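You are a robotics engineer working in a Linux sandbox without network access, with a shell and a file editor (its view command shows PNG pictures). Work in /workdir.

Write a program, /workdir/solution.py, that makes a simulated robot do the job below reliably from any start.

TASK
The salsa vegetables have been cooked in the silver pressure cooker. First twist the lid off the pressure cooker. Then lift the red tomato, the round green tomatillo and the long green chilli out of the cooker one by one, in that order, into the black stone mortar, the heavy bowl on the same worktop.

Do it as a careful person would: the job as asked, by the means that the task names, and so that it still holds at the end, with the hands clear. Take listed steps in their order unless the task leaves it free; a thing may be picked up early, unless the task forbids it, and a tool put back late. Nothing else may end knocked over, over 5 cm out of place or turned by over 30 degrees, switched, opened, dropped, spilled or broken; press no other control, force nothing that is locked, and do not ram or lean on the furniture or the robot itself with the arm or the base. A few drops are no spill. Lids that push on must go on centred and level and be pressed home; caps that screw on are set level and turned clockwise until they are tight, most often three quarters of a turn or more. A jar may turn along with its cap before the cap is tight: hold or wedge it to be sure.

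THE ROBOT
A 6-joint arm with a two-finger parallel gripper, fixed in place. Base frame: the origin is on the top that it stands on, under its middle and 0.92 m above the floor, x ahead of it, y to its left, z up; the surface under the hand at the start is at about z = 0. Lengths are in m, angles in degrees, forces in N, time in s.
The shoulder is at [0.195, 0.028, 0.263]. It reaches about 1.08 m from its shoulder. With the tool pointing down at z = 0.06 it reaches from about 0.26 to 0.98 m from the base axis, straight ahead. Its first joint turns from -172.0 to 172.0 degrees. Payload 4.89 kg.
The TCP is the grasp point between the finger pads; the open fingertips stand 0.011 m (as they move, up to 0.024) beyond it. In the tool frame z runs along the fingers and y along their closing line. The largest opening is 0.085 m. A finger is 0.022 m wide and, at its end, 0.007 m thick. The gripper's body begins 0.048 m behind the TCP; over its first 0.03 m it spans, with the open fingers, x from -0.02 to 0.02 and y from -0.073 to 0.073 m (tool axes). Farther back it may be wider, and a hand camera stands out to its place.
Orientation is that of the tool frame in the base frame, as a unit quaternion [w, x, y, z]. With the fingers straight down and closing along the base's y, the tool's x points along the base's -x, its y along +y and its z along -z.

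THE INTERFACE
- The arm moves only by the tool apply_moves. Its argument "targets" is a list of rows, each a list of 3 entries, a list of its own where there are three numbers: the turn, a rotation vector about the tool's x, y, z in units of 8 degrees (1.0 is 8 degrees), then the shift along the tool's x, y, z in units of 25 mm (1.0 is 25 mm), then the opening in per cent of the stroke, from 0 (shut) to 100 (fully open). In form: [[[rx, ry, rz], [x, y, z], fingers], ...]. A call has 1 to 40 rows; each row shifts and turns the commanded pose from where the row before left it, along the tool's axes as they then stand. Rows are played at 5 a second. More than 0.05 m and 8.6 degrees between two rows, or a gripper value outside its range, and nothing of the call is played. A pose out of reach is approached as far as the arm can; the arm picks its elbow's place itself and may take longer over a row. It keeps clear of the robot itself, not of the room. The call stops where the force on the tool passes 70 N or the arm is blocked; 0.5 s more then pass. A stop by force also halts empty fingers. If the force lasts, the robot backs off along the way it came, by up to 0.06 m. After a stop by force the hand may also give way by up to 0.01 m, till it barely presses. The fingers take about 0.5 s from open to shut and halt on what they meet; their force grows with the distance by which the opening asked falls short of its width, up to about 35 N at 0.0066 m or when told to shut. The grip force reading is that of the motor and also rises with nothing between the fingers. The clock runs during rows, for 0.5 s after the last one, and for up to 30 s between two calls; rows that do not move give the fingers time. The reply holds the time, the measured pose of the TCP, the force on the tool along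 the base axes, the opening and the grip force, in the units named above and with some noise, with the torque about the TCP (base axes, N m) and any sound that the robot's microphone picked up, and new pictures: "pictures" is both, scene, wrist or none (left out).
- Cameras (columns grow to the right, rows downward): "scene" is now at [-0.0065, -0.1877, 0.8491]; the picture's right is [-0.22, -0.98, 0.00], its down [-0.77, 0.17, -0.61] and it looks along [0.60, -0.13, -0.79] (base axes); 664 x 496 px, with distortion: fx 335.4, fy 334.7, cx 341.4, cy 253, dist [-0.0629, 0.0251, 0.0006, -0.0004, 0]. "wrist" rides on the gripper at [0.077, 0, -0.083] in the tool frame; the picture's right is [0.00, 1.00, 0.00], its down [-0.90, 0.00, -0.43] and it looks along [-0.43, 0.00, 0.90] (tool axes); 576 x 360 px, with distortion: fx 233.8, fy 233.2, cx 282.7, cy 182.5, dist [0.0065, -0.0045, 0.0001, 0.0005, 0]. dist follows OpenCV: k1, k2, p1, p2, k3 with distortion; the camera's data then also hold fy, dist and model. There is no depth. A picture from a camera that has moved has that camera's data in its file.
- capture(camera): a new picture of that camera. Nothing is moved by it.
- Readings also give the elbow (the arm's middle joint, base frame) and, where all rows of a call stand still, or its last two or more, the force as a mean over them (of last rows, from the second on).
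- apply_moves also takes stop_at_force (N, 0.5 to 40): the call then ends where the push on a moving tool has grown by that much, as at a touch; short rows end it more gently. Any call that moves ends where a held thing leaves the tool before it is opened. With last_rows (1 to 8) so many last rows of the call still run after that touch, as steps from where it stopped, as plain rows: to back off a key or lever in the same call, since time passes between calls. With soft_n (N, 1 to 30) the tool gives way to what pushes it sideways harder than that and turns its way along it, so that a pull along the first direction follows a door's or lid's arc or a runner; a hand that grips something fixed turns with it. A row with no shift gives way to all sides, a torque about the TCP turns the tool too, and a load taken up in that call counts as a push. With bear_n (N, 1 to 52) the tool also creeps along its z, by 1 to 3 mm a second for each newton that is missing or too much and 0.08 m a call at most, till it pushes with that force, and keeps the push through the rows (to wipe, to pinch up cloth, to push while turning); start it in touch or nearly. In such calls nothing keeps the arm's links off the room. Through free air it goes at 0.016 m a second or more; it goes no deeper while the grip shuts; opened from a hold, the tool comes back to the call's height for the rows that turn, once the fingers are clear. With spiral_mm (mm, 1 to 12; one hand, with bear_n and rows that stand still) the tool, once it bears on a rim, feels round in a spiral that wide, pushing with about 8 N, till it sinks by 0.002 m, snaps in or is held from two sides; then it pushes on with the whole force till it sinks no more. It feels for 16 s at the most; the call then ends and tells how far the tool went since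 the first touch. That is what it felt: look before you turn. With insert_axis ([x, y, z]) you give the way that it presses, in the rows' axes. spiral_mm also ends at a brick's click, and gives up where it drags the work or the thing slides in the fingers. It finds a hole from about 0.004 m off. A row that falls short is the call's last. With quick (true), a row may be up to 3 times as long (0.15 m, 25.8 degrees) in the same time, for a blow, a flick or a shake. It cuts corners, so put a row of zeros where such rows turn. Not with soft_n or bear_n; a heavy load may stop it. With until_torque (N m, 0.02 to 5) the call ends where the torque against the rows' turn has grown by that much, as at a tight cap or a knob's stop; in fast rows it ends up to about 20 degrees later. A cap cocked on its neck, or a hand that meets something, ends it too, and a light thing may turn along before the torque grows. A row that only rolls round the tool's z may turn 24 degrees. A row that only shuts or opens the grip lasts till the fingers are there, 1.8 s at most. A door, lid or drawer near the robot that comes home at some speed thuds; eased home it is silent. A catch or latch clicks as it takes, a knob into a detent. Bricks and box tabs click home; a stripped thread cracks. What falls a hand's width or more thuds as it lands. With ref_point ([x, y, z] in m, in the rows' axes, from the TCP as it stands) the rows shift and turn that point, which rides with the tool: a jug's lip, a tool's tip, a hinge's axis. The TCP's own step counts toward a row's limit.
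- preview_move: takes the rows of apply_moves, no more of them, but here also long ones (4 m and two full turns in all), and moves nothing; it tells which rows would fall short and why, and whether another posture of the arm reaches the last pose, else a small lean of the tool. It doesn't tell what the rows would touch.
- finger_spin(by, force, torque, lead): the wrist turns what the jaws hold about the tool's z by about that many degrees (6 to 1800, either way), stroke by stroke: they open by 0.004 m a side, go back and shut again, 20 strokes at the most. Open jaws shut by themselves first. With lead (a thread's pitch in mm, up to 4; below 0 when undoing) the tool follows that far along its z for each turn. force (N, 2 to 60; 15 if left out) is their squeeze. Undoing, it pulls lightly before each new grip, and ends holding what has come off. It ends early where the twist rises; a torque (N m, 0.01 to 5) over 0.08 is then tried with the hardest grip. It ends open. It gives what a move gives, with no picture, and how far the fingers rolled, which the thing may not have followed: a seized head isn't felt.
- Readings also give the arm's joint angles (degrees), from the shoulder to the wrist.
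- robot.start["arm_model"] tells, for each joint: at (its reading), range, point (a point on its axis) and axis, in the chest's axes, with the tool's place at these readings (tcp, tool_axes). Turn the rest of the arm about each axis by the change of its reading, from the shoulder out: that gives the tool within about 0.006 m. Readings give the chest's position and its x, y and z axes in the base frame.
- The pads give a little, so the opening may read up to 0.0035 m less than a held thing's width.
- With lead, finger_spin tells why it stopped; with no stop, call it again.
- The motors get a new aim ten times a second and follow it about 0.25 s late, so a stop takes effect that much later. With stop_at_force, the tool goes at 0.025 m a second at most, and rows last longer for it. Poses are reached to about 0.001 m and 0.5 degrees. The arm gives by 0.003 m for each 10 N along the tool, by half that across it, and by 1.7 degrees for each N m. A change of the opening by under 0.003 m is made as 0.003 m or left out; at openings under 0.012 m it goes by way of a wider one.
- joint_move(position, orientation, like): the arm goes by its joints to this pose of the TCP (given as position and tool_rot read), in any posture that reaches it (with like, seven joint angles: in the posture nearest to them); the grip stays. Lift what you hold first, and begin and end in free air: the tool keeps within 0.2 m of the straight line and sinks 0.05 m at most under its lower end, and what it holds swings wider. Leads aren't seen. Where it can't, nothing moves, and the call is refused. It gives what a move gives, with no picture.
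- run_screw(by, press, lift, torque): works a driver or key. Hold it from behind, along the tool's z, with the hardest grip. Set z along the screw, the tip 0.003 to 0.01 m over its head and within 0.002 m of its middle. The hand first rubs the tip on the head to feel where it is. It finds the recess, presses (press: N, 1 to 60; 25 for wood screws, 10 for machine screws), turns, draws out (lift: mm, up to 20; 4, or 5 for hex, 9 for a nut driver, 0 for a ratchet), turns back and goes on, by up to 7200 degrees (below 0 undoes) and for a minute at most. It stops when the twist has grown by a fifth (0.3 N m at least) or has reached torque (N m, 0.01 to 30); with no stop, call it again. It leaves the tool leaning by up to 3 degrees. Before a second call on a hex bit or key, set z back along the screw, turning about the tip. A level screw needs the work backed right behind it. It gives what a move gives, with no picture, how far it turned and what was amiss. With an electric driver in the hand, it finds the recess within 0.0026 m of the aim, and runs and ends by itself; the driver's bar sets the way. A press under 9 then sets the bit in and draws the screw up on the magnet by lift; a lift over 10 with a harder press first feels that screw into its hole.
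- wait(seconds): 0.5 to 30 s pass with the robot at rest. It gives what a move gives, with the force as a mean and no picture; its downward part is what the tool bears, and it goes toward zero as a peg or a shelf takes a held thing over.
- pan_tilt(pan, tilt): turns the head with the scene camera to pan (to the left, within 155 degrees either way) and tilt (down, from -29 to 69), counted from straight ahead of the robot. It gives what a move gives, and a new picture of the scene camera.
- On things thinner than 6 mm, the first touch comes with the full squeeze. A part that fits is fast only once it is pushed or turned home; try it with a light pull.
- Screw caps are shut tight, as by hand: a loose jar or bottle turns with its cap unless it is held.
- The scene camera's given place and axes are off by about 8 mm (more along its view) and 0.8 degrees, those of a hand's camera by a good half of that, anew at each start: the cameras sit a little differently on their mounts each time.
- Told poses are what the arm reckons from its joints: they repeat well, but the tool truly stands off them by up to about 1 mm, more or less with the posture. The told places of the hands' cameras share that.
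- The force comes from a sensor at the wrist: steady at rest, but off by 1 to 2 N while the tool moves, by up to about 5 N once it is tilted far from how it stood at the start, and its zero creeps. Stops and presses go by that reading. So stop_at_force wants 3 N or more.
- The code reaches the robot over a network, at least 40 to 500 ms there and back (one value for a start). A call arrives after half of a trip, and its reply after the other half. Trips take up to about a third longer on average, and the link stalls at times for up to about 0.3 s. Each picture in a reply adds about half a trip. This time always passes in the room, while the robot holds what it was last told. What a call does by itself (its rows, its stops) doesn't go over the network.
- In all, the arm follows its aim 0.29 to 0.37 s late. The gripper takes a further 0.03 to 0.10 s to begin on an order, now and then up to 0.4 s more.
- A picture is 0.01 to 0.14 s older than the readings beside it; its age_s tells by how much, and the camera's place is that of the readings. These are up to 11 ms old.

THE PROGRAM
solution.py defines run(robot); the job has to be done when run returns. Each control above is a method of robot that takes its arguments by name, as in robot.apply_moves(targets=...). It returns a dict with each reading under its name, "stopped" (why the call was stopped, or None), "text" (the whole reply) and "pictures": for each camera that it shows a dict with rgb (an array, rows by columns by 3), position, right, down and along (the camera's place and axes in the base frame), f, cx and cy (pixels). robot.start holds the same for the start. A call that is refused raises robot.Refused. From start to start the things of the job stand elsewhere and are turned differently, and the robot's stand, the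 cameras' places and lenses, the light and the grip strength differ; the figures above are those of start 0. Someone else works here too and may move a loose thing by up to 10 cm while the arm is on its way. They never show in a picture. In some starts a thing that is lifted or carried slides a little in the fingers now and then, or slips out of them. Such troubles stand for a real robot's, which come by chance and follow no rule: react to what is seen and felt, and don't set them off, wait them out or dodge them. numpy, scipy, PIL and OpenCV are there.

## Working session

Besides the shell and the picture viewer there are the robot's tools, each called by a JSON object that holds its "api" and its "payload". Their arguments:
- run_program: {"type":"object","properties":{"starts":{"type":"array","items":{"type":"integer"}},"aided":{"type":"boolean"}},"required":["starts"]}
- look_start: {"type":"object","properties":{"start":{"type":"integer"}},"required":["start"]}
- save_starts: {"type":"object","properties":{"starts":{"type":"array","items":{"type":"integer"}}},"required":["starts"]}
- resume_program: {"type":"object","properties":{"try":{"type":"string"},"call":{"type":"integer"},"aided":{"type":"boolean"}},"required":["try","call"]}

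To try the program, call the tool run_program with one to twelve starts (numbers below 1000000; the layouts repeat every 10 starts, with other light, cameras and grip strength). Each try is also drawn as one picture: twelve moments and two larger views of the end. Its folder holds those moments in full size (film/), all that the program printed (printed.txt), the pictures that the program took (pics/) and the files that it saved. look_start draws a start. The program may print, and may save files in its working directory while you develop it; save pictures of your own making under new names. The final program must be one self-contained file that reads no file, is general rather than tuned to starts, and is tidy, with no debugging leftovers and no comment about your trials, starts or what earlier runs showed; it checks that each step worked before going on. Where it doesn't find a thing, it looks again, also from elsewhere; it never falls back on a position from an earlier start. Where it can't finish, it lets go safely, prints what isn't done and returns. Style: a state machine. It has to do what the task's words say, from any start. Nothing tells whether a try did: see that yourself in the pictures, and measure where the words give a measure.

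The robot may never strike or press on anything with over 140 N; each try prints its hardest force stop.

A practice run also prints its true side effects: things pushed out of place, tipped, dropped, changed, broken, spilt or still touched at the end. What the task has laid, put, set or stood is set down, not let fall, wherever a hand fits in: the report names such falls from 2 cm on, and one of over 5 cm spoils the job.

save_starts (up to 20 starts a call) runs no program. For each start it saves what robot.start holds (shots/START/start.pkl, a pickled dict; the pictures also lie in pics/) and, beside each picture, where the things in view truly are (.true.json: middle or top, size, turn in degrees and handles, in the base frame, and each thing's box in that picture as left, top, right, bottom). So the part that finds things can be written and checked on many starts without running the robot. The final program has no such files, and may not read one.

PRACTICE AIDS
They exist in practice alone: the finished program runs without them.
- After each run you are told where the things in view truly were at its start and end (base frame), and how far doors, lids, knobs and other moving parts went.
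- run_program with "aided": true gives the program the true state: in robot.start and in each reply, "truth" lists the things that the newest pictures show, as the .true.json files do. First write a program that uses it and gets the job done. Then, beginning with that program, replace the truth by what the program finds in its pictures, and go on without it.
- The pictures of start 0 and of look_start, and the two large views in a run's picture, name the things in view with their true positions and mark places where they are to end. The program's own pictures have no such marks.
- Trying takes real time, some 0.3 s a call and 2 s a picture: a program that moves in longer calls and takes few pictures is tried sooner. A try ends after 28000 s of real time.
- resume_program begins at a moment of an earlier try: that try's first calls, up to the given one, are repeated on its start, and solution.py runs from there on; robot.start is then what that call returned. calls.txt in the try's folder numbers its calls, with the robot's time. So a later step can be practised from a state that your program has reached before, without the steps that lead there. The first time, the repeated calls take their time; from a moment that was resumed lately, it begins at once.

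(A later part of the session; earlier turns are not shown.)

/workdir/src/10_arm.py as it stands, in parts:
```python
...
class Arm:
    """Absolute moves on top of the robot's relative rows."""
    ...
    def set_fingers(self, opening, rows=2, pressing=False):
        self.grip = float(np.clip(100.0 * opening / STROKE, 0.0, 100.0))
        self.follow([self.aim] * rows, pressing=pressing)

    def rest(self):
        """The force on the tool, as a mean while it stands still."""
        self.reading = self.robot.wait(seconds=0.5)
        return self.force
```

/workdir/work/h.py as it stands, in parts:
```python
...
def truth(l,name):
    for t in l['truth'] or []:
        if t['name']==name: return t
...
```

```bash
cd /workdir && cat src/40_plan.py; cat work/dev.py work/trace.py work/h.py work/tags.py
```

```text
# ---------------------------------------------------------------- planning

LEANS = np.array([(pitch, roll) for pitch in range(-40, 41, 5) for roll in range(-24, 25, 3)])
LEANED_HANDS = np.array([hand_down(0.0, pitch, roll) for pitch, roll in LEANS])


@dataclass
class Grasp:
    position: np.ndarray
    rot: np.ndarray
    opening: float
    span: float


@dataclass
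class Load:
    """A vegetable in the fingers: how far beyond the TCP its middle is, and how it is turned."""
    kind: Kind
    depth: float
    by_ends: bool

    @property
    def spine(self):
        """Points along its axis in the tool frame."""
        axis = heading(90.0 * self.by_ends) * (self.kind.length - self.kind.width)
        return self.depth * UP + np.outer([-0.5, 0.0, 0.5], axis)

    @property
    def outline(self):
        half = self.kind.width / 2
        return (self.spine[:, None] + box(-half, half, half, -half, half) * 0.8).reshape(-1, 3)

    def tcp_height(self, floor):
        return floor + self.kind.height / 2 + self.depth


def plan_grasp(arm, piece, floor, obstacles):
    """The grasp that best combines room for the hand, a deep hold and little lean."""
    kind, options = piece.kind, []
    if kind.length == kind.width:
        ways = [(skew, kind.width, 0.0) for skew in range(0, 180, 15)]
    else:
        ways = [(skew, kind.width + 0.00025 * abs(skew), 0.0001 * abs(skew))
                for skew in (-30, -15, 0, 15, 30)]
        if kind.length + 0.012 < STROKE:
            ways.append((90, kind.length, 0.002))
    for skew, span, drawback in ways:
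        opening = min(span + 0.018, STROKE)
        points = hand_points(opening) @ LEANED_HANDS.transpose(0, 2, 1)
        closed = hand_points(span) @ LEANED_HANDS.transpose(0, 2, 1)
        lowest = piece.centre[2] + np.minimum(points[..., 2].min(axis=1), closed[..., 2].min(axis=1))
        back = np.maximum(floor + 0.002 - lowest, 0.0) / -LEANED_HANDS[:, 2, 2]
        shallow = np.maximum(0.010 - (fingertip_reach(span) - back), 0.0)
        for yaw in (piece.angle + skew, piece.angle + skew + 180.0):
            spin = turn(yaw * UP)
            rots = spin @ LEANED_HANDS
            positions = piece.centre - back[:, None] * rots[:, :, 2]
            room = clearance(positions[:, None] + points @ spin.T, obstacles)
            merit = (np.minimum(room, 0.007) - 0.5 * shallow - drawback
                     - 0.00005 * np.abs(LEANS).sum(axis=1))
            options += [(merit[i], Grasp(positions[i], rots[i], opening, span))
                        for i in np.flatnonzero(room > -0.004)]
    options.sort(key=lambda option: -option[0])
    for _, grasp in options[:600]:
        if all(arm.reaches(level(grasp.position, z), grasp.rot)
               for z in (grasp.position[2], CARRY_Z)):
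            return grasp
    raise Setback(f"there is no room to grip the {kind.name}")


def plan_set_down(arm, load, mortar, others):
    """The lowest pose that lays the load at the side of the mortar, close to the others.

    The hand stays upright with its camera towards the robot, away from what stands beyond.
    """
    obstacles = [vessel(mortar, MORTAR_WALL)] + [other.obstacle for other in others]
    spots = Grid(mortar, 0.048, 0.006).flat
    spots = spots[apart(spots, mortar) < 0.05]
    liking = 0.08 * apart(spots, mortar) - 0.02 * sum(apart(spots, o.centre) for o in others)
    hand = hand_points(min(arm.width + 0.010, STROKE))
    hand = hand[hand[:, 2] > -0.07]
    yaws = [yaw for yaw in bearing(mortar) + np.arange(-70.0, 71.0, 10.0)
            if all(arm.reaches(level(mortar, z), hand_down(yaw)) for z in (MORTAR_FLOOR, CARRY_Z))]
    if not yaws:
        raise Setback("the mortar is out of reach")
    for z in load.tcp_height(MORTAR_FLOOR) + np.arange(0.003, 0.05, 0.005):
        options = []
        for yaw in yaws:
            tcps, rot = spots[:, None] + z * UP, hand_down(yaw)
            room = np.minimum(clearance(tcps + hand @ rot.T, obstacles),
                              clearance(tcps + load.spine @ rot.T, obstacles) - load.kind.width / 2)
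            merit = np.minimum(room, 0.003) + liking * (room > 0.0)
            best = np.argmax(merit)
            options.append((merit[best], room[best], tcps[best, 0], rot))
        _, room, position, rot = max(options, key=lambda option: option[0])
        if room > 0.0:
            break
    return position, rot


def plan_lid_rooms(arm, grid, bare, passable, cooker, handle):
    """Up to three places for the lid, as (place, handle direction), nearby and roomy ones first.

    The lid must land on `bare` worktop and cross only what is `passable` on its way.
    """
    def margins(mask):
        return ndimage.distance_transform_edt(np.pad(mask, 1))[1:-1, 1:-1] * grid.step

    def margin(distances, spots, angle):
        bar = np.outer(np.linspace(LID_RADIUS, HANDLE_END, 6), heading(angle))
        return np.minimum(grid.read(distances, spots) - LID_RADIUS,
                          grid.read(distances, spots[:, None] + bar).min(axis=1) - HANDLE_WIDTH / 2)

    landing, crossing = margins(bare), margins(passable)
    spots = grid.flat[::4, ::4].reshape(-1, 3)
    spots = spots[(grid.read(landing, spots) > LID_RADIUS)
                  & (apart(spots, cooker) > POT_RADIUS + LID_RADIUS + 0.05)]
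    options, rooms = [], []
    for swing in range(-90, 91, 15):
        spare = np.min([margin(landing, spots, handle + swing)]
                       + [margin(crossing, cooker + k * (spots - cooker), handle + k * swing)
                          for k in np.arange(0.2, 1.0, 0.1)], axis=0)
        cost = apart(spots, cooker) + 0.001 * abs(swing) - 3.0 * np.minimum(spare, 0.06)
        options += [(cost[i], spots[i], handle + swing) for i in np.flatnonzero(spare > 0.025)]
    for _, spot, angle in sorted(options, key=lambda option: option[0]):
        if (len(rooms) < 3 and all(apart(spot, other) > 0.07 for other, _ in rooms)
                and all(arm.reaches(level(spot, z), hand_down(angle)) for z in (0.04, TRAVEL_Z))):
            rooms.append((spot, angle))
    return rooms


def pinch_pose(cooker, pot_handle, gap, roll, back=0.0):
    """The hand astride both handles, which stand `gap` apart, and leaning by `roll`."""
    angle = pot_handle + 0.6 * gap
    rot = hand_down(angle, roll=roll)
    between = cooker + PINCH_RADIUS * heading(angle) + (LID_HANDLE_Z + POT_HANDLE_Z) / 2 * UP
    return between + (0.003 - back) * rot[:, 2], rot


def pinched_gap(roll):
    """The angle between the handles once leaning jaws have lined them up along the fingers."""
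    return np.degrees((LID_HANDLE_Z - POT_HANDLE_Z) * np.tan(np.radians(roll)) / PINCH_RADIUS)



# ---- dev wrapper
import pickle as _pk
class Spy:
    def __init__(s, robot):
        s.r=robot; s.start=dict(robot.start); s.Refused=robot.Refused; s.log=[]; s.last=robot.start; s.truth={}; s.tag=''
        s.note(robot.start)
    def note(s,rep):
        if 'position' in rep: s.last=rep
        for t in rep.get('truth') or []: s.truth[t['name']]=t
        if rep.get('pictures') and 'wrist' in rep['pictures']:
            s.log.append(dict(s.last,pictures=rep['pictures'],truth=rep.get('truth'),tag=s.tag))
        return rep
    def __getattr__(s,n):
        f=getattr(s.r,n)
        def g(**k):
            rep=s.note(f(**k))
            if rep.get('stopped') and 'as much as was ask' not in rep['stopped']: print('   STOP',rep['stopped'][:70])
            return rep
        return g
    def show(s,tag=''):
        l=s.last; print('  ',tag,*[l.get(k) for k in ('clock','position','ft_force','width','grip_force')])
    def save(s): _pk.dump(s.log,open('log.pkl','wb'))

_Job=Job
def run(robot):
    import traceback, functools
    r=Spy(robot); job=Job(r)
    for n in 'survey inspect_cooker pinch_handles twist_lid find_lid_room lift_lid lay_lid_down fetch search_worktop deliver check_mortar withdraw'.split():
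        def wrapit(f,n=n):
            @functools.wraps(f)
            def g():
                r.tag=n; print('>',n,r.last.get('clock'))
                out=f()
                if n=='inspect_cooker' and job.lid_handle is not None: print('   cooker',job.cooker.round(4),'lid %.1f pot %.1f gap %.1f'%(job.lid_handle,job.pot_handle,job.lid_handle-job.pot_handle))
                if n=='find_lid_room': print('   room',[(p.round(3).tolist(),round(a)) for p,a in job.lid_rooms])
                return out
            return g
        setattr(job,n,wrapit(getattr(job,n)))
    g=globals()
    def spy(name,fmt):
        f=g[name]
        def w(*a):
            o=f(*a); print('   ',name,fmt(o,a)); return o
        g[name]=w
    spy('plan_grasp',lambda o,a:(a[1].kind.name,a[1].centre.round(4).tolist(),round(a[1].angle),o.position.round(4).tolist(),[np.round(x).tolist() for x in lean_and_yaw(o.rot)],o.opening,round(float(clearance(o.position+hand_points(o.opening)@o.rot.T,a[3])),4)))
    spy('plan_set_down',lambda o,a:((o[0]-a[2]).round(3).tolist(),round(lean_and_yaw(o[1])[1]),[x.kind.name for x in a[3]]))
    sd=job.set_down; ff=job.arm.feel
    def feel(*a,**k):
        o=ff(*a,**k); r.show('feel %s'%o); return o
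    job.arm.feel=feel
    gg=job.grip_gently
    def grip(k):
        o=gg(k); r.show('grip %s'%o); return o
    job.grip_gently=grip
    try: job.run()
    finally: r.save(); _pk.dump(job.eye.mount,open('mount.pkl','wb'))
import sys, glob, pickle, time, json, numpy as np, cv2
from scipy.spatial.transform import Rotation
def load():
    src=''.join(open(f).read() for f in sorted(glob.glob('/workdir/src/*.py')))
    import types; m=types.ModuleType('sol'); sys.modules['sol']=m; exec(compile(src,'sol','exec'),m.__dict__); return m
S=load()
np.set_printoptions(precision=4,suppress=True,linewidth=170)
class FakeArm:
    def __init__(s,l):
        w,x,y,z=l['tool_rot']; s.position=np.array(l['position']); s.rot=Rotation.from_quat([x,y,z,w]).as_matrix(); s.width=l['width']
def getlog(d,n=3,mount=None):
    log=[l for l in pickle.load(open(d+'/log.pkl','rb')) if 'wrist' in l['pictures'] and l.get('tag')!='']
    for l in log: l['pic']=S.Picture(l['pictures']['wrist'],FakeArm(l),np.zeros(6))
    if mount is None: mount=S.calibrate([l['pic'] for l in log[:n]])
    for l in log: l['pic'].set_mount(mount)
    return log,mount
def truth(l,name):
    for t in l['truth'] or []:
        if t['name']==name: return t
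def axis(t,off):
    h=t['yaw']-90; return S.level(t['centre'])-off*S.heading(h),h
NAMES={'tomato':'plum tomato','tomatillo':'tomatillo','chilli':'jalapeno chilli'}
def mm(v): return None if v is None else np.round(np.array(v)[:2]*1e3,1).tolist()
import sys,pickle,cv2,numpy as np
out,cols,sc,tags=sys.argv[1],int(sys.argv[2]),float(sys.argv[3]),sys.argv[4].split(',')
ims=[]
for d in sys.argv[5:]:
    for l in pickle.load(open(d+'/log.pkl','rb')):
        if l.get('tag') in tags:
            im=cv2.resize(l['pictures']['wrist']['rgb'],None,fx=sc,fy=sc,interpolation=cv2.INTER_AREA).copy()
            cv2.putText(im,d[5:]+' '+l['tag'],(3,12),0,0.4,(255,255,0),1); ims.append(im)
while len(ims)%cols: ims.append(0*ims[0])
cv2.imwrite(out,np.vstack([np.hstack(ims[i:i+cols]) for i in range(0,len(ims),cols)])[:,:,::-1])
```

```bash
cd /workdir && cat src/50_job.py
```

```text
# ---------------------------------------------------------------- the job

# Wide views as (target, camera height, yaw). The yaws vary for the sake of the calibration.
SURVEY_VIEWS = [(reach * heading(angle), WIDE_VIEW, angle + swing) for reach, angle, swing in
                ((0.62, -40.0, -15.0), (0.55, -15.0, 45.0), (0.70, 12.0, 0.0), (0.60, -12.0, -35.0))]
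FURTHER_VIEWS = [(reach * heading(angle), WIDE_VIEW, angle) for reach, angle in
                 ((0.78, -30.0), (0.45, -30.0), (0.60, -65.0), (0.45, 15.0), (0.65, 40.0))]

# Stands for the lid as the thing in the hand.
LID = object()


class Job:
    """The state machine: each state is a method that acts, checks and returns the next state."""

    def __init__(self, robot):
        self.robot = robot
        self.arm = Arm(robot)
        self.eye = Eye(robot, self.arm)
        self.wide_pictures = []
        self.white = None
        self.cooker = self.mortar = None
        self.lid_handle = self.pot_handle = None
        self.gap_needed = RELEASE_GAP
        self.lid_rooms = []
        self.lid_off = False
        self.held = None
        self.waiting, self.in_mortar = list(VEGETABLES), {}

    def run(self):
        state, visits = self.survey, Counter()
        try:
            while state is not None:
                step = state.__name__, len(self.waiting)
                visits[step] += 1
                if visits[step] > 14:
                    raise CannotFinish(f"the step '{step[0]}' keeps failing")
                try:
                    state = state()
                except (Setback, self.robot.Refused) as setback:
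                    print(f"Setback in '{step[0]}': {setback}.")
                    state = self.withdraw
            print("Done: the lid is off and the tomato, tomatillo and chilli are in the mortar.")
        except CannotFinish as reason:
            self.let_go()
            left = ["take the lid off"] * (not self.lid_off)
            left += [f"put the {kind.name} into the mortar" for kind in self.waiting]
            print(f"Stopped, because {reason}. Not done: {', '.join(left)}.")

    # ---- looking

    def centre_on(self, finder, name, near, yaw):
        """Find a thing, from further off if need be; returns its place and a close picture."""
        views = [(near, CLOSE_VIEW, yaw), (near, WIDE_VIEW, yaw + 35.0),
                 (near, WIDE_VIEW, yaw - 35.0)] + SURVEY_VIEWS + FURTHER_VIEWS
        for target, height, facing in views:
            for _ in range(3):
                picture = self.eye.look(target, height, facing)
                centre = finder(picture)
                if centre is None:
                    break
                if height == CLOSE_VIEW and apart(centre, target) < 0.03:
                    return centre, picture
                target, height, facing = centre, CLOSE_VIEW, yaw
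        raise CannotFinish(f"the {name} is not to be found")

    def survey(self):
        """Look over the worktop, calibrate the camera and find the cooker and the mortar."""
        self.arm.rise(TRAVEL_Z + 0.1)
        for views in [SURVEY_VIEWS] + [[view] for view in FURTHER_VIEWS]:
            self.wide_pictures += [self.eye.look(*view) for view in views]
            mount = calibrate(self.wide_pictures)
            if mount is None:
                continue
            self.eye.mount = mount
            for picture in self.wide_pictures:
                picture.set_mount(mount)
                cooker, mortar = find_cooker(picture), find_mortar(picture)
                if cooker is not None:
                    self.cooker = cooker
                if mortar is not None:
                    stone = stone_colour(picture, mortar)
                    self.mortar, self.white = mortar, stone - stone.mean()
            if self.cooker is not None and self.mortar is not None:
                return self.inspect_cooker
        raise CannotFinish("the cooker and the mortar are not both to be found")

    # ---- the lid

    def inspect_cooker(self):
        """See how far the lid is turned, and choose what to do about it."""
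        yaw = (bearing(self.cooker) if self.lid_handle is None
               else (self.lid_handle + self.pot_handle) / 2)
        self.cooker, picture = self.centre_on(find_cooker, "cooker", self.cooker, yaw)
        if find_open_pot(picture) is not None:
            self.lid_off = True
            return self.fetch
        self.lid_handle, self.pot_handle = find_handles(picture, self.cooker)
        gap = self.lid_handle - self.pot_handle
        if gap >= self.gap_needed:
            return self.lift_lid if self.lid_rooms else self.find_lid_room
        return self.pinch_handles if gap < pinched_gap(PINCH_ROLLS[-1]) - 7.0 else self.twist_lid

    def pinch_handles(self):
        """Shut the jaws on both handles and lean the hand over, which shears them apart."""
        arm, gap = self.arm, self.lid_handle - self.pot_handle
        rolls = [roll for roll in PINCH_ROLLS if pinched_gap(roll) >= gap]

        def pose(gap, roll, back=0.0):
            return pinch_pose(self.cooker, self.pot_handle, gap, roll, back)

        arm.grip = 85.0
        arm.move(*pose(gap, rolls[0], 0.15))
        arm.move(*pose(gap, rolls[0], 0.10))
        if arm.feel(pose(gap, rolls[0])[0], 8.0, step=0.005):
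            raise Setback("the fingers met something before they were round the handles")
        arm.set_fingers(0.0, rows=3, pressing=True)
        if not 0.022 < arm.width < 0.055:
            raise Setback("the handles are not between the fingers")
        for _ in range(3):
            rolls = [roll for roll in rolls if roll > np.degrees(np.arccos(-arm.aim[1][2, 2])) + 1]
            stopped = arm.follow([pose(pinched_gap(roll), roll) for roll in rolls], pressing=True)
            if not stopped or "left the tool" not in stopped:
                break
        arm.set_fingers(0.064, rows=3, pressing=True)
        arm.move(arm.aim[0] - 0.04 * arm.aim[1][:, 2], step=0.02)
        arm.move(level(arm.aim[0], TRAVEL_Z), hand_down(self.lid_handle))
        return self.inspect_cooker

    def twist_lid(self):
        """Bear on the dome with spread fingers, which holds the pot fast, and turn the lid."""
        arm = self.arm
        still_to_go = self.gap_needed + 14.0 - (self.lid_handle - self.pot_handle)
        arm.grip = 100.0
        arm.move(level(self.cooker, KNOB_TOP + 0.05), hand_down(self.lid_handle + CLEAR_OF_VALVE))
        touched = (arm.feel(level(self.cooker, ON_DOME_Z + 0.012), 5.0, step=0.005)
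                   or arm.feel(level(self.cooker, ON_DOME_Z - 0.012), 4.0, step=0.002))
        if not touched or abs(arm.position[2] - ON_DOME_Z) > 0.007:
            raise Setback("the fingers did not land on the lid's dome")
        arm.follow([arm.aim] * 8, bear_n=50.0)
        position, rot = arm.aim
        arm.follow([(position, turn(angle * UP) @ rot)
                    for angle in np.arange(2.0, still_to_go + 1.0, 2.0)], bear_n=50.0)
        arm.rise(arm.position[2] + 0.04, step=0.01)
        return self.inspect_cooker

    def find_lid_room(self):
        """Choose bare worktop for the lid, and confirm it in a fresh picture."""
        grid, pictures = Grid(self.cooker, 0.65, 0.003), self.wide_pictures
        bare = np.any([bare_worktop(grid, picture, pictures[i + 1:])
                       for i, picture in enumerate(pictures[:-1])], axis=0)
        passable = bare | (apart(grid.flat, self.cooker) < LID_RADIUS + 0.07)
        for angle in (self.pot_handle, self.lid_handle):
            handle = rod(self.cooker + HANDLE_END / 2 * heading(angle), angle, HANDLE_END, 0.0)
            passable |= handle(grid.flat) < 0.06

        def rooms(bare):
            return plan_lid_rooms(self.arm, grid, bare, passable, self.cooker, self.lid_handle)

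        views = [(spot + 0.05 * heading(angle), WIDE_VIEW, angle) for spot, angle in rooms(bare)]
        for view in views + SURVEY_VIEWS + FURTHER_VIEWS:
            picture = self.eye.look(*view)
            bare = bare_worktop(grid, picture, pictures)
            passable |= bare
            self.lid_rooms = rooms(bare)
            if self.lid_rooms:
                return self.inspect_cooker
            pictures.append(picture)
        raise CannotFinish("there is no room on the worktop for the lid")

    def lift_lid(self):
        """Take the lid by its knob, after a small trial lift that shows whether it is free."""
        arm, knob = self.arm, level(self.cooker, KNOB_TOP + 0.001)
        arm.grip = 65.0
        arm.move(knob + 0.05 * UP, hand_down(self.lid_handle))
        if arm.feel(knob, 5.0, step=0.005):
            raise Setback("the fingers met something above the knob")
        unloaded = arm.rest()[2]
        arm.set_fingers(0.0, rows=4)
        if abs(arm.width - KNOB_WIDTH) > 0.006:
            raise Setback("the knob is not between the fingers")
        arm.move(knob + 0.009 * UP, step=0.002)
        if unloaded - arm.rest()[2] > 1.7 * LID_WEIGHT:
            arm.move(knob, step=0.002)
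            self.gap_needed = self.lid_handle - self.pot_handle + 4.0
            raise Setback("the lid is still locked")
        self.held, self.gap_needed = LID, -np.inf
        return self.lay_lid_down

    def lay_lid_down(self):
        """Carry the lid to the first of its places; a further try takes the next one."""
        spot, angle = self.lid_rooms[0]
        resting = KNOB_TOP - POT_RIM
        self.carry(level(self.arm.aim[0], KNOB_TOP + 0.045), step=0.01)
        self.carry(level(spot, KNOB_TOP + 0.045), hand_down(angle))
        self.lid_rooms.append(self.lid_rooms.pop(0))
        self.set_down(level(spot, resting), 0.025, LID_WEIGHT + 2.0)
        return self.inspect_cooker

    # ---- holding things

    def check_hold(self):
        """Take up slack if the held thing has slid, and give it up if it is gone."""
        arm = self.arm
        if self.held is LID:
            holding = arm.width > KNOB_WIDTH / 2
        else:
            holding = arm.squeeze > GENTLE_GRIP / 2 or self.grip_gently(self.held.kind)
        if not holding:
            self.held = None
            raise Setback("the load slipped out of the fingers")

    def carry(self, goal, rot=None, step=0.02):
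        for _ in range(4):
            stopped = self.arm.follow(self.arm.line(goal, rot, step, spin=6.0))
            self.check_hold()
            if not stopped:
                return
            if "left the tool" not in stopped:
                break
        raise Setback("the load was stopped on its way")

    def set_down(self, goal, highest, force):
        """Lower the load until it rests, at most `highest` above `goal`, and let go of it."""
        arm = self.arm
        touched = (arm.feel(goal + (highest + 0.005) * UP, force + 2.0, step=0.005)
                   or arm.feel(goal - 0.012 * UP, force, step=0.002))
        self.check_hold()
        if not touched or arm.position[2] > goal[2] + highest:
            raise Setback("the load did not come to rest where it should")
        arm.set_fingers(arm.width + 0.010)
        self.held = None
        arm.rise(arm.aim[0][2] + 0.05, step=0.008)

    def grip_gently(self, kind):
        """Close in small steps until the vegetable pushes back; False if it is not there."""
        arm = self.arm
        while arm.squeeze < GENTLE_GRIP:
            opening = arm.grip / 100.0 * STROKE - 0.0032
            if opening < 0.55 * kind.width:
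                return False
            arm.set_fingers(opening, rows=1)
        return True

    # ---- the vegetables

    def fetch(self):
        """Look into the pot for the next vegetable and lift it out."""
        kind = self.waiting[0]
        for swing in (0.0, 40.0):
            self.cooker, picture = self.centre_on(find_open_pot, "open pot", self.cooker,
                                                  bearing(self.cooker) + swing)
            pieces = find_pieces(picture, self.white, self.cooker, POT_WALL[0][0], POT_FLOOR)
            if kind in pieces:
                return self.pick(pieces, POT_FLOOR, [vessel(self.cooker, POT_WALL)])
        return self.search_worktop

    def search_worktop(self):
        """The next vegetable is in neither vessel: look for it on the worktop."""
        kind = self.waiting[0]
        between = [(point, CLOSE_VIEW, bearing(point))
                   for point in np.linspace(self.cooker, self.mortar, 4)]
        for target, height, yaw in between + SURVEY_VIEWS + FURTHER_VIEWS:
            pieces = find_pieces(self.eye.look(target, height, yaw), self.white, target, 0.4, 0.0)
            if kind not in pieces:
                continue
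            near = level(pieces[kind].centre)
            pieces = find_pieces(self.eye.look(near, CLOSE_VIEW, bearing(near)),
                                 self.white, near, 0.1, 0.0)
            if kind in pieces and apart(near, self.mortar) < MORTAR_RADIUS:
                return self.check_mortar
            if kind in pieces and apart(near, self.cooker) > POT_RADIUS:
                return self.pick(pieces, 0.0, [drum(self.cooker, POT_RADIUS, POT_RIM),
                                               drum(self.mortar, MORTAR_RADIUS, MORTAR_RIM)])
        raise CannotFinish(f"the {kind.name} is not to be found")

    def pick(self, pieces, floor, obstacles):
        arm, kind = self.arm, self.waiting[0]
        obstacles += [piece.obstacle for piece in pieces.values() if piece.kind != kind]
        grasp = plan_grasp(arm, pieces[kind], floor, obstacles)
        arm.grip = 100.0 * grasp.opening / STROKE
        arm.move(level(grasp.position, CARRY_Z + 0.04), grasp.rot)
        arm.move(level(grasp.position, POT_RIM + 0.05))
        if (arm.feel(grasp.position + 0.012 * UP, 6.0, step=0.005)
                or arm.feel(grasp.position, 4.0, step=0.002)):
            if arm.position[2] > grasp.position[2] + 0.005:
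                raise Setback(f"the hand met something on its way down to the {kind.name}")
        arm.set_fingers(grasp.span + 0.002)
        if not self.grip_gently(kind):
            raise Setback(f"the {kind.name} is not between the fingers")
        self.held = Load(kind, float(np.linalg.norm(arm.position - pieces[kind].centre)),
                         by_ends=arm.width > (kind.length + kind.width) / 2)
        self.carry(arm.aim[0] + 0.03 * UP, step=0.006)
        return self.deliver

    def deliver(self):
        """Carry the vegetable over the mortar, look where there is room and lay it there."""
        arm, load = self.arm, self.held
        self.carry(level(arm.aim[0], max(CARRY_Z, arm.aim[0][2])))
        for z in (CARRY_Z, CARRY_Z, CARRY_Z + 0.1, CARRY_Z + 0.1, CARRY_Z + 0.15, CARRY_Z):
            yaw = bearing(self.mortar)
            self.carry(level(self.mortar, z) + 0.015 * heading(yaw), hand_down(yaw))
            picture = self.eye.picture()
            picture.hide(arm.position + load.outline @ arm.rot.T)
            mortar = find_mortar(picture)
            if mortar is not None:
                shift, self.mortar = apart(mortar, self.mortar), mortar
                if shift < 0.01:
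                    break
                self.in_mortar = {}
        else:
            raise Setback("the mortar is not below the hand")
        others = {**self.pieces_in_mortar(picture), **self.in_mortar}
        others.pop(load.kind, None)
        spot, rot = plan_set_down(arm, load, self.mortar, list(others.values()))
        self.carry(level(spot, CARRY_Z - 0.03), rot)
        self.carry(level(spot, load.tcp_height(MORTAR_RIM + 0.03)))
        self.set_down(level(spot, load.tcp_height(MORTAR_FLOOR)), 0.049, 3.0)
        return self.check_mortar

    def pieces_in_mortar(self, picture):
        return find_pieces(picture, self.white, self.mortar, MORTAR_RADIUS, MORTAR_FLOOR)

    def check_mortar(self):
        """See which vegetables lie in the mortar."""
        self.in_mortar = {}
        for swing in (0.0, 40.0):
            self.mortar, picture = self.centre_on(find_mortar, "mortar", self.mortar,
                                                  bearing(self.mortar) + swing)
            self.in_mortar.update(self.pieces_in_mortar(picture))
            if all(kind in self.in_mortar or kind in self.waiting[1:] for kind in VEGETABLES):
                break
        self.waiting = [kind for kind in VEGETABLES if kind not in self.in_mortar]
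        return self.fetch if self.waiting else None

    # ---- when something has gone wrong

    def withdraw(self):
        """Go on with a load, or get the empty hand clear and start again from looking."""
        arm = self.arm
        if self.held is not None:
            return self.lay_lid_down if self.held is LID else self.deliver
        if arm.aim[0][2] < CARRY_Z:
            if arm.squeeze > GENTLE_GRIP / 2:
                arm.set_fingers(arm.width + 0.02)
            if apart(arm.position, self.cooker) > POT_RADIUS and arm.rot[2, 2] > -0.95:
                arm.move(arm.aim[0] - 0.03 * arm.aim[1][:, 2], step=0.01)
            arm.rise(CARRY_Z, step=0.015)
        if self.cooker is None or self.mortar is None:
            return self.survey
        return self.check_mortar if self.lid_off else self.inspect_cooker

    def let_go(self):
        """Set any load down where it is, and lift the hand clear."""
        arm = self.arm
        try:
            if self.held is not None:
                arm.feel(level(arm.aim[0], 0.015), 3.0)
            arm.set_fingers(arm.width + 0.012)
            arm.rise(TRAVEL_Z, step=0.015)
        except (Setback, self.robot.Refused) as setback:
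            print(f"The hand could not be lifted clear: {setback}.")


def run(robot):
    Job(robot).run()
```

```bash
cd /workdir && cat > work/dev.py <<'EOF'


# ---- dev wrapper
import pickle as _pk
_tr=open('trace.txt','w')
def T(*a): print(*a,file=_tr); _tr.flush()
class Spy:
    def __init__(s, robot):
        s.r=robot; s.start=dict(robot.start); s.Refused=robot.Refused; s.log=[]; s.last=robot.start; s.truth={}; s.tag=''; s.n=0
        s.note(robot.start)
    def note(s,rep):
        if 'position' in rep: s.last=rep
        for t in rep.get('truth') or []: s.truth[t['name']]=t
        if rep.get('pictures') and 'wrist' in rep['pictures']:
            s.log.append(dict(s.last,pictures=rep['pictures'],truth=rep.get('truth'),tag=s.tag))
        return rep
    def __getattr__(s,n):
        f=getattr(s.r,n)
        def g(**k):
            rep=s.note(f(**k)); s.n+=1
            if n!='capture':
                rows=k.get('targets')
                T('     #%d %s'%(s.n,n[:5]),'rows %d g %.1f'%(len(rows),rows[-1][2]*0.85) if rows else '',{a:b for a,b in k.items() if a!='targets'} or '',
                  *[rep.get(x) for x in ('clock','position','ft_force','width','grip_force')],(rep.get('stopped') or '')[:45],rep.get('sound') or rep.get('sounds') or '')
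            return rep
        return g
    def show(s,tag=''):
        l=s.last; T('  ',tag,*[l.get(k) for k in ('clock','position','ft_force','width','grip_force')])
    def save(s): _pk.dump(s.log,open('log.pkl','wb'))
EOF
sed -i "s/print(/T(/g" work/trace.py && cat work/trace.py; ls runs/025_start9; grep -n "" runs/025_start9/calls.txt | sed -n 50,90p | cut -c1-220; cat runs/025_start9/printed.txt | head -60 | cut -c1-200
```

```text
_Job=Job
def run(robot):
    import traceback, functools
    r=Spy(robot); job=Job(r)
    for n in 'survey inspect_cooker pinch_handles twist_lid find_lid_room lift_lid lay_lid_down fetch search_worktop deliver check_mortar withdraw'.split():
        def wrapit(f,n=n):
            @functools.wraps(f)
            def g():
                r.tag=n; T('>',n,r.last.get('clock'))
                out=f()
                if n=='inspect_cooker' and job.lid_handle is not None: T('   cooker',job.cooker.round(4),'lid %.1f pot %.1f gap %.1f'%(job.lid_handle,job.pot_handle,job.lid_handle-job.pot_handle))
                if n=='find_lid_room': T('   room',[(p.round(3).tolist(),round(a)) for p,a in job.lid_rooms])
                return out
            return g
        setattr(job,n,wrapit(getattr(job,n)))
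    g=globals()
    def spy(name,fmt):
        f=g[name]
        def w(*a):
            o=f(*a); T('   ',name,fmt(o,a)); return o
        g[name]=w
    spy('plan_grasp',lambda o,a:(a[1].kind.name,a[1].centre.round(4).tolist(),round(a[1].angle),o.position.round(4).tolist(),[np.round(x).tolist() for x in lean_and_yaw(o.rot)],o.opening,round(float(clearance(o.position+hand_points(o.opening)@o.rot.T,a[3])),4)))
    spy('plan_set_down',lambda o,a:((o[0]-a[2]).round(3).tolist(),round(lean_and_yaw(o[1])[1]),[x.kind.name for x in a[3]]))
    sd=job.set_down; ff=job.arm.feel
    def feel(*a,**k):
        o=ff(*a,**k); r.show('feel %s'%o); return o
    job.arm.feel=feel
    gg=job.grip_gently
    def grip(k):
        o=gg(k); r.show('grip %s'%o); return o
    job.grip_gently=grip
    try: job.run()
    finally: r.save(); _pk.dump(job.eye.mount,open('mount.pkl','wb'))
calls.txt
film
film.png
log.pkl
mount.pkl
pics
printed.txt
solution.py
50:50 101.8 s apply_moves
51:51 103.8 s apply_moves
52:52 105.0 s wait
53:53 106.6 s apply_moves
54:54 110.2 s apply_moves
55:55 117.6 s apply_moves
56:56 121.8 s apply_moves
57:57 123.2 s apply_moves
58:58 125.6 s apply_moves
59:59 128.2 s apply_moves
60:60 131.4 s apply_moves
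61:61 131.6 s capture
62:62 133.4 s apply_moves
63:63 133.6 s capture
64:64 140.1 s apply_moves
65:65 141.9 s apply_moves
66:66 149.1 s apply_moves
67:67 151.0 s apply_moves
68:68 152.4 s apply_moves
69:69 153.4 s apply_moves
70:70 155.0 s apply_moves
71:71 156.4 s apply_moves
72:72 158.3 s apply_moves
73:73 159.4 s apply_moves
74:74 161.2 s apply_moves
75:75 164.2 s apply_moves
76:76 173.0 s apply_moves
77:77 174.0 s apply_moves
78:78 174.2 s capture
79:79 175.8 s apply_moves
80:80 177.4 s apply_moves
81:81 179.6 s apply_moves
82:82 186.2 s apply_moves
83:83 187.6 s apply_moves
84:84 190.0 s apply_moves
85:85 192.6 s apply_moves
86:86 194.4 s apply_moves
87:87 194.6 s capture
88:88 200.4 s apply_moves
89:89 200.6 s capture
90:90 202.8 s apply_moves
> survey 0.0
> inspect_cooker 15.4
   cooker [ 0.4827 -0.4385  0.    ] lid -45.0 pot -45.0 gap 0.0
> pinch_handles 38.6
   feel False 49.2 [0.5805, -0.5389, 0.1453] [0.6, 0.2, -0.3] 0.072 0.0
> inspect_cooker 61.1
   cooker [ 0.4847 -0.4356  0.    ] lid -27.4 pot -48.4 gap 21.0
> twist_lid 62.9
   feel False 69.2 [0.4835, -0.4357, 0.1998] [0.7, 0.0, 0.3] 0.0853 0.1
   feel True 71.5 [0.4836, -0.4362, 0.189] [0.3, -0.6, 2.2] 0.0853 0.7
   STOP stopped in row 5: the held thing left the tool; the commanded pose is 
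> inspect_cooker 80.6
   cooker [ 0.4839 -0.4354  0.    ] lid -4.8 pot -48.2 gap 43.4
> find_lid_room 85.6
   room [([0.481, -0.162, 0.0], -35), ([0.505, -0.066, 0.0], -20), ([0.493, 0.006, 0.0], -35)]
> inspect_cooker 89.7
   cooker [ 0.4833 -0.4355  0.    ] lid -5.0 pot -48.2 gap 43.2
> lift_lid 93.3
   feel False 98.7 [0.4834, -0.4351, 0.2071] [0.4, 0.0, 0.6] 0.0553 0.0
> lay_lid_down 105.0
   feel False 117.6 [0.4806, -0.162, 0.086] [0.5, -0.3, -4.2] 0.028 44.4
   feel True 121.8 [0.4806, -0.1617, 0.0576] [0.6, -0.5, -5.1] 0.028 45.0
> inspect_cooker 125.6
   cooker [ 0.4844 -0.4342  0.    ] lid -5.0 pot -48.2 gap 43.2
> fetch 131.4
    plan_grasp ('tomato', [0.4536, -0.4026, 0.029], 47, [0.4536, -0.4026, 0.029], [[9.0, 5.0, -0.0], 136.0], 0.085, 0.0084)
   feel False 149.1 [0.4533, -0.4042, 0.0403] [0.2, -0.3, 0.2] 0.0853 0.0
   feel False 151.0 [0.4534, -0.4042, 0.028] [0.5, 0.5, 0.2] 0.0853 0.1
   STOP stopped in row 1: the held thing left the tool; the commanded pose is 
   STOP stopped in row 1: the held thing left the tool; the commanded pose is 
   STOP stopped in row 1: the held thing left the tool; the commanded pose is 
   grip True 159.4 [0.4535, -0.4048, 0.0291] [0.2, 0.1, 3.8] 0.0592 10.9
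> deliver 161.2
    plan_set_down ([-0.018, -0.006, 0.072], 18, [])
   feel False 179.6 [0.7791, 0.1011, 0.1241] [0.4, 0.1, -0.4] 0.0592 11.3
   feel True 186.2 [0.7791, 0.1011, 0.0688] [0.4, 0.0, 1.0] 0.0592 10.7
> check_mortar 190.0
> fetch 194.4
    plan_grasp ('tomatillo', [0.4867, -0.4396, 0.026], 92, [0.4869, -0.4399, 0.0304], [[4.0, 3.0, -0.0], -58.0], 0.064, 0.0078)
   feel False 212.9 [0.4856, -0.4402, 0.0421] [0.7, -0.3, 0.7] 0.064 0.0
   feel False 214.9 [0.4858, -0.4405, 0.0304] [0.4, 0.2, 0.3] 0.064 0.0
   grip True 221.2 [0.4858, -0.4405, 0.0311] [0.2, 0.8, 2.8] 0.0415 12.2
> deliver 223.0
    plan_set_down ([0.03, 0.006, 0.072], 8, ['tomato'])
   feel False 238.6 [0.8271, 0.1134, 0.1224] [0.5, 0.5, -0.3] 0.04 5.8
   feel True 244.9 [0.8273, 0.1128, 0.0717] [0.9, 0.2, 0.5] 0.04 5.9
> check_mortar 248.6
> fetch 252.4
    plan_grasp ('chilli', [0.5109, -0.4735, 0.0185], 53, [0.507, -0.4705, 0.0366], [[-9.0, -12.0, 0.0], -127.0], 0.041999999999999996, 0.0083)
   feel False 272.6 [0.5066, -0.4703, 0.0493] [0.5, 0.3, 1.1] 0.0415 0.0
   feel False 274.8 [0.5068, -0.4705, 0.0369] [0.6, -0.2, 0.8] 0.0415 0.0
   grip True 279.5 [0.5068, -0.4704, 0.0371] [0.3, 0.1, 1.0] 0.0225 11.0
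> deliver 281.3
    plan_set_down ([0.006, 0.042, 0.104], -2, ['tomato', 'tomatillo'])
   feel False 297.6 [0.8023, 0.1483, 0.1296] [0.4, 0.7, 0.0] 0.022 9.9
   feel True 303.9 [0.8024, 0.148, 0.0786] [0.1, -0.1, 1.2] 0.022 9.8
> check_mortar 307.6
Done: the lid is off and the tomato, tomatillo and chilli are in the mortar.
```

```bash
cd /workdir && cp solution.py work/sol_dev_025.py && cat > work/exp_grip.py <<'EOF'


def run(robot):
    arm=Arm(robot)
    print(robot.start['text'][:600])
    def show(tag):
        r=arm.reading
        print(tag,r['clock'],r['position'],r['ft_force'],'w',r['width'],'g',r['grip_force'],r['stopped'])
    o=0.074
    arm.set_fingers(o); show('%.4f'%o)
    for i in range(5):
        o-=0.0032
        arm.set_fingers(o,rows=1); show('%.4f'%o)
        print('     ',arm.reading['text'][:400].replace('\n',' | '))
    for i in range(3):
        arm.rest(); show('rest')
    p=robot.capture(camera='wrist')
    for t in p.get('truth') or []:
        if 'tomat' in t['name']: print(t)
EOF
cat src/00_head.py src/10_arm.py work/exp_grip.py > solution.py
```

```text
(no output)
```

{"api": "resume_program", "payload": {"try": "025_start9", "call": 67, "aided": true}}

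```text
start 9: the program ran to its end; ended at 163 s after 10 calls; force stops 0; side effects: plum tomato broken; plum tomato is still touched; picture: runs/026_start9/film.png
truly, at the start (base frame, m): pressure cooker middle [0.534, -0.491, 0.075], turned 45.0 degrees; lava stone mortar middle [0.796, 0.107, 0.05], turned -42.0 degrees; pressure cooker lid middle [0.53, -0.488, 0.178], turned 45.0 degrees
truly, at the end (base frame, m): pressure cooker middle [0.532, -0.491, 0.075], turned 42.0 degrees; plum tomato middle [0.451, -0.402, 0.029], turned 42.0 degrees; lava stone mortar middle [0.796, 0.107, 0.05], turned -42.0 degrees; tomatillo middle [0.486, -0.438, 0.026], turned 42.0 degrees; jalapeno chilli middle [0.514, -0.469, 0.019], turned 42.0 degrees; pressure cooker lid middle [0.537, -0.201, 0.028], turned 55.0 degrees
truly, parts that move: tortilla press lid turns from 0 (shut) to 112 (open) degrees: 112 at the start, 112 to 112 on the way, 112 at the end
ean force: [0.6, 0.29, 2.03] | moment: [0.0, 0.18, 0.02] | width: 0.068 | grip_force: 0.0 | joint angles: [-59.7, 37.7, 0.0, 105.9, 133.2, 89.6, 163.9] | elbow: [0.1973, -0.221, 0.599] | joints allow a turn about the tool's z of: [10.0, -340.0] | chest position: [-0.0001, -0.0, 0.2629] | chest axes
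0.0644 156.4 [0.4534, -0.4044, 0.0278] [0.5, 0.1, -0.5] w 0.0653 g 0.7 stopped in row 1: the held thing left the tool; the commanded pose is now the measured one
      clock: 156.4 | position: [0.4534, -0.4044, 0.0278] | tool_rot: [-0.06, 0.925, -0.37, -0.068] | ft_force: [0.5, 0.1, -0.5] | mean force: [0.88, 0.03, 1.56] | moment: [-0.06, 0.06, 0.01] | width: 0.0653 | grip_force: 0.7 | joint angles: [-59.8, 37.7, 0.0, 105.8, 133.1, 89.4, 163.8] | elbow: [0.1973, -0.221, 0.599] | joints allow a turn about the tool's z of: [10.0, -330.0] | chest position: [-0.0001, -0.0, 0.2629] | chest 
0.0612 158.4 [0.4533, -0.4046, 0.0282] [-0.1, -0.1, 0.7] w 0.0615 g 2.1 stopped in row 1: the held thing left the tool; the commanded pose is now the measured one
      clock: 158.4 | position: [0.4533, -0.4046, 0.0282] | tool_rot: [-0.06, 0.925, -0.37, -0.069] | ft_force: [-0.1, -0.1, 0.7] | mean force: [0.21, 0.15, 2.08] | moment: [0.0, -0.02, -0.02] | width: 0.0615 | grip_force: 2.1 | joint angles: [-59.8, 37.7, 0.0, 105.8, 133.0, 89.4, 163.7] | elbow: [0.1973, -0.221, 0.599] | joints allow a turn about the tool's z of: [10.0, -330.0] | chest position: [-0.0001, -0.0, 0.2629] | chest
0.0580 159.4 [0.4533, -0.4048, 0.029] [0.1, -0.7, 2.4] w 0.0592 g 11.9 None
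      clock: 159.4 | position: [0.4533, -0.4048, 0.029] | tool_rot: [-0.06, 0.925, -0.37, -0.068] | ft_force: [0.1, -0.7, 2.4] | mean force: [-0.13, -0.6, 1.81] | moment: [-0.05, 0.1, 0.01] | width: 0.0592 | grip_force: 11.9 | joint angles: [-59.8, 37.6, 0.0, 105.8, 132.9, 89.4, 163.7] | elbow: [0.1962, -0.2211, 0.6001] | joints allow a turn about the tool's z of: [10.0, -330.0] | chest position: [-0.0001, -0.0, 0.2629] | ches
rest 160.6 [0.4534, -0.4047, 0.029] [-0.1, -1.0, 2.4] w 0.0592 g 11.5 None
rest 161.7 [0.4534, -0.4047, 0.029] [0.0, -1.0, 2.7] w 0.0592 g 11.2 None
rest 162.9 [0.4534, -0.4046, 0.029] [0.3, -0.8, 2.6] w 0.0592 g 11.6 None
{'name': 'plum tomato', 'centre': [0.451, -0.402, 0.029], 'size': [0.072, 0.048, 0.046], 'yaw': 42.0, 'tilt': 1, 'foot_top_z': [0.006, 0.052]}
{'name': 'tomatillo', 'centre': [0.486, -0.438, 0.026], 'size': [0.046, 0.046, 0.04], 'yaw': 42.0, 'tilt': 0, 'foot_top_z': [0.006, 0.046]}
```

```bash
cd /workdir && cut -c1-170 runs/026_start9/printed.txt | grep -v "clock:"; ls runs/026_start9/pics runs/026_start9/film
```

```text
position: [0.4533, -0.4042, 0.028]
tool_rot: [-0.057, 0.925, -0.37, -0.069]
ft_force: [0.5, 0.5, 0.2]
moment: [-0.09, 0.08, 0.0]
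width: 0.0853
grip_force: 0.1
joint angles: [-59.6, 37.7, 0.0, 105.9, 133.2, 89.7, 164.0]
elbow: [0.1973, -0.221, 0.599]
joints allow a turn about the tool's z of: [10.0, -340.0]
chest position: [-0.0001, -0.0, 0.2629]
chest axes: [[1.0, 0.0, 0.0], [0.0, 1.0, 0.0], [0.0, 0.0, 1.0]]
head pan, tilt: [-5.9, 55.2]
0.0740 152.4 [0.4533, -0.4042, 0.028] [0.6, 0.5, 0.2] w 0.0745 g 0.0 None
0.0708 153.4 [0.4533, -0.4042, 0.028] [0.6, 0.5, 0.6] w 0.0712 g 0.1 None
0.0676 155.0 [0.4535, -0.404, 0.028] [1.3, -0.2, 0.1] w 0.068 g 0.0 stopped in row 1: the held thing left the tool; the commanded pose is now the measured one
0.0644 156.4 [0.4534, -0.4044, 0.0278] [0.5, 0.1, -0.5] w 0.0653 g 0.7 stopped in row 1: the held thing left the tool; the commanded pose is now the measured one
0.0612 158.4 [0.4533, -0.4046, 0.0282] [-0.1, -0.1, 0.7] w 0.0615 g 2.1 stopped in row 1: the held thing left the tool; the commanded pose is now the measured one
0.0580 159.4 [0.4533, -0.4048, 0.029] [0.1, -0.7, 2.4] w 0.0592 g 11.9 None
rest 160.6 [0.4534, -0.4047, 0.029] [-0.1, -1.0, 2.4] w 0.0592 g 11.5 None
rest 161.7 [0.4534, -0.4047, 0.029] [0.0, -1.0, 2.7] w 0.0592 g 11.2 None
rest 162.9 [0.4534, -0.4046, 0.029] [0.3, -0.8, 2.6] w 0.0592 g 11.6 None
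{'name': 'plum tomato', 'centre': [0.451, -0.402, 0.029], 'size': [0.072, 0.048, 0.046], 'yaw': 42.0, 'tilt': 1, 'foot_top_z': [0.006, 0.052]}
{'name': 'tomatillo', 'centre': [0.486, -0.438, 0.026], 'size': [0.046, 0.046, 0.04], 'yaw': 42.0, 'tilt': 0, 'foot_top_z': [0.006, 0.046]}
runs/026_start9/film:
00_0s.png
01_15s.png
02_27s.png
03_42s.png
04_55s.png
05_69s.png
06_86s.png
07_99s.png
08_118s.png
09_133s.png
10_151s.png
11_163s.png

runs/026_start9/pics:
099_wrist.json
099_wrist.png
```

```bash
cd /workdir && python -c "
import cv2
a=cv2.imread('runs/026_start9/pics/099_wrist.png'); print(a.shape)
cv2.imwrite('work/g3.png',cv2.resize(a[120:360,130:440],None,fx=3.5,fy=3.5,interpolation=cv2.INTER_CUBIC))
"
```

```text
(360, 576, 3)
```

View /workdir/work/g3.png

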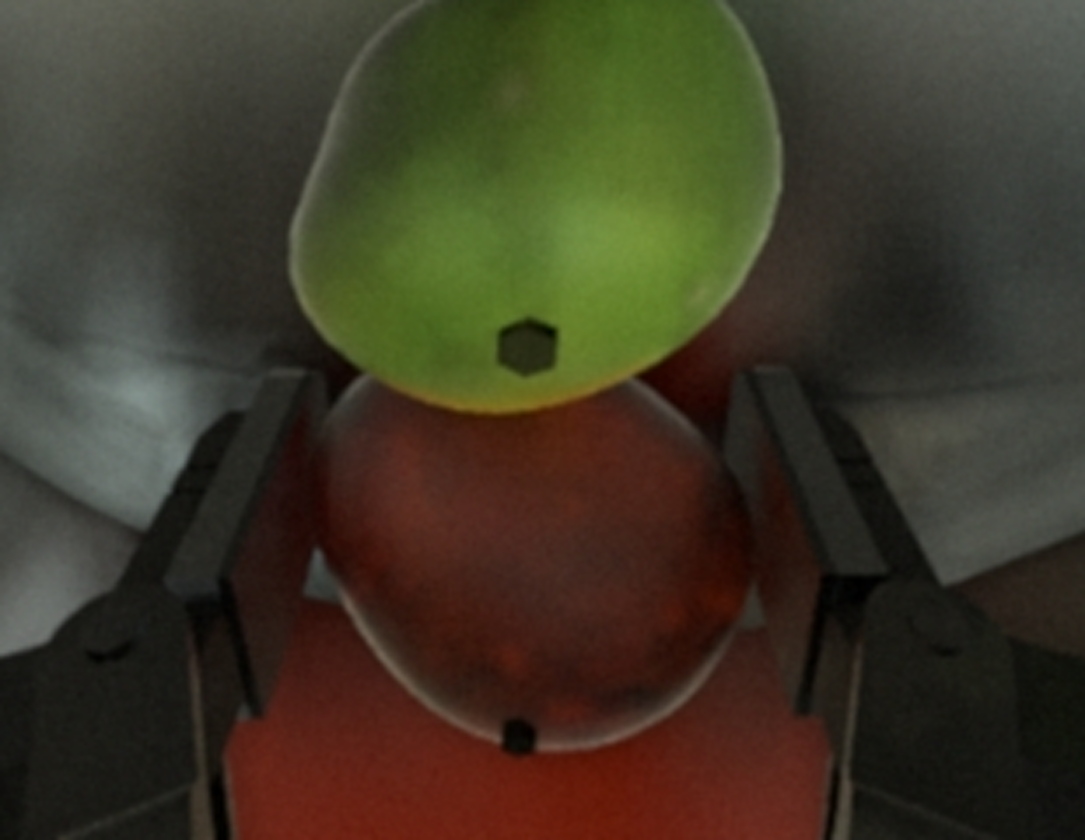

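```bash
cd /workdir && cat > work/exp_grip.py <<'EOF'


def run(robot):
    arm=Arm(robot)
    def show(tag):
        r=arm.reading
        print(tag,r['clock'],r['ft_force'],'w',r['width'],'g',r['grip_force'],(r['stopped'] or '')[:40])
    for o in np.arange(0.072,0.0635,-0.0005):
        arm.set_fingers(o+0.0032,rows=1)
        arm.set_fingers(o,rows=1); show('%.4f'%o)
        if arm.squeeze>2: arm.rest(); show('   rest')
    p=robot.capture(camera='wrist')
EOF
cat src/00_head.py src/10_arm.py work/exp_grip.py > solution.py
```

```text
(no output)
```

{"api": "resume_program", "payload": {"try": "025_start9", "call": 67, "aided": true}}

```text
start 9: the program ran to its end; ended at 206 s after 41 calls; force stops 0; side effects: plum tomato broken; plum tomato is still touched; picture: runs/027_start9/film.png
truly, at the start (base frame, m): pressure cooker middle [0.534, -0.491, 0.075], turned 45.0 degrees; lava stone mortar middle [0.796, 0.107, 0.05], turned -42.0 degrees; pressure cooker lid middle [0.53, -0.488, 0.178], turned 45.0 degrees
truly, at the end (base frame, m): pressure cooker middle [0.532, -0.491, 0.075], turned 42.0 degrees; plum tomato middle [0.451, -0.402, 0.029], turned 41.0 degrees; lava stone mortar middle [0.796, 0.107, 0.05], turned -42.0 degrees; tomatillo middle [0.486, -0.438, 0.026], turned 42.0 degrees; jalapeno chilli middle [0.514, -0.469, 0.019], turned 42.0 degrees; pressure cooker lid middle [0.537, -0.201, 0.028], turned 55.0 degrees
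0.0720 153.2 [0.8, 0.3, 0.3] w 0.0725 g 0.1 
0.0715 155.8 [0.3, 0.2, 0.4] w 0.0712 g 0.1 
0.0710 159.0 [0.6, 0.5, 0.3] w 0.0712 g 0.0 
0.0705 162.2 [0.4, 0.5, 0.9] w 0.0707 g 0.8 
0.0700 164.7 [0.5, 0.3, 0.7] w 0.0707 g 1.0 
0.0695 167.3 [0.5, 0.6, 1.3] w 0.0705 g 1.5 
0.0690 169.9 [0.7, 0.4, 1.2] w 0.07 g 1.6 
0.0685 171.9 [0.5, 0.3, 1.9] w 0.0695 g 2.6 
   rest 173.1 [0.4, 0.4, 1.6] w 0.0695 g 2.9 
0.0680 176.2 [0.8, -0.1, 0.0] w 0.0688 g 0.3 stopped in row 1: the held thing left th
0.0675 179.4 [0.9, -0.1, 0.6] w 0.068 g 0.8 
0.0670 182.6 [1.0, 0.1, 1.3] w 0.0673 g 1.2 
0.0665 185.8 [0.8, 0.1, 1.9] w 0.0665 g 4.0 
   rest 186.9 [0.8, 0.1, 1.8] w 0.0665 g 3.8 
0.0660 189.5 [1.0, 0.5, 0.9] w 0.0668 g 2.5 
   rest 190.7 [1.1, 0.6, 1.0] w 0.0668 g 2.5 
0.0655 193.8 [0.7, 0.6, 1.8] w 0.0665 g 3.5 
   rest 195.0 [1.0, 0.6, 1.9] w 0.0665 g 3.4 
0.0650 197.0 [0.7, 0.5, 1.8] w 0.0665 g 4.1 
   rest 198.1 [1.0, 0.4, 1.8] w 0.0665 g 3.8 
0.0645 201.2 [0.5, -0.6, 0.5] w 0.0645 g 0.3 stopped in row 1: the held thing left th
0.0640 204.4 [0.6, -0.5, 2.2] w 0.0635 g 3.1 
   rest 205.6 [0.5, -0.6, 1.7] w 0.0635 g 3.4
```

```bash
cd /workdir && cat > work/exp_grip.py <<'EOF'


def run(robot):
    arm=Arm(robot)
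    arm.rest()
EOF
cat src/00_head.py src/10_arm.py work/exp_grip.py > solution.py
```

```text
(no output)
```

{"api": "resume_program", "payload": {"try": "025_start9", "call": 67, "aided": true}}

```text
start 9: the program ran to its end; ended at 152 s after 1 calls; force stops 0; side effects: none; picture: runs/028_start9/film.png
truly, at the start (base frame, m): pressure cooker middle [0.534, -0.491, 0.075], turned 45.0 degrees; lava stone mortar middle [0.796, 0.107, 0.05], turned -42.0 degrees; pressure cooker lid middle [0.53, -0.488, 0.178], turned 45.0 degrees
truly, at the end (base frame, m): pressure cooker middle [0.532, -0.491, 0.075], turned 42.0 degrees; plum tomato middle [0.452, -0.401, 0.029], turned 42.0 degrees; lava stone mortar middle [0.796, 0.107, 0.05], turned -42.0 degrees; tomatillo middle [0.486, -0.438, 0.026], turned 42.0 degrees; jalapeno chilli middle [0.514, -0.469, 0.019], turned 42.0 degrees; pressure cooker lid middle [0.537, -0.201, 0.028], turned 55.0 degrees
```

{"api": "resume_program", "payload": {"try": "025_start9", "call": 70, "aided": true}}

```text
start 9: the program ran to its end; ended at 156 s after 1 calls; force stops 0; side effects: plum tomato is still touched; picture: runs/029_start9/film.png
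truly, at the start (base frame, m): pressure cooker middle [0.534, -0.491, 0.075], turned 45.0 degrees; lava stone mortar middle [0.796, 0.107, 0.05], turned -42.0 degrees; pressure cooker lid middle [0.53, -0.488, 0.178], turned 45.0 degrees
truly, at the end (base frame, m): pressure cooker middle [0.532, -0.491, 0.075], turned 42.0 degrees; plum tomato middle [0.451, -0.402, 0.029], turned 42.0 degrees; lava stone mortar middle [0.796, 0.107, 0.05], turned -42.0 degrees; tomatillo middle [0.486, -0.438, 0.026], turned 42.0 degrees; jalapeno chilli middle [0.514, -0.469, 0.019], turned 42.0 degrees; pressure cooker lid middle [0.537, -0.201, 0.028], turned 55.0 degrees
```

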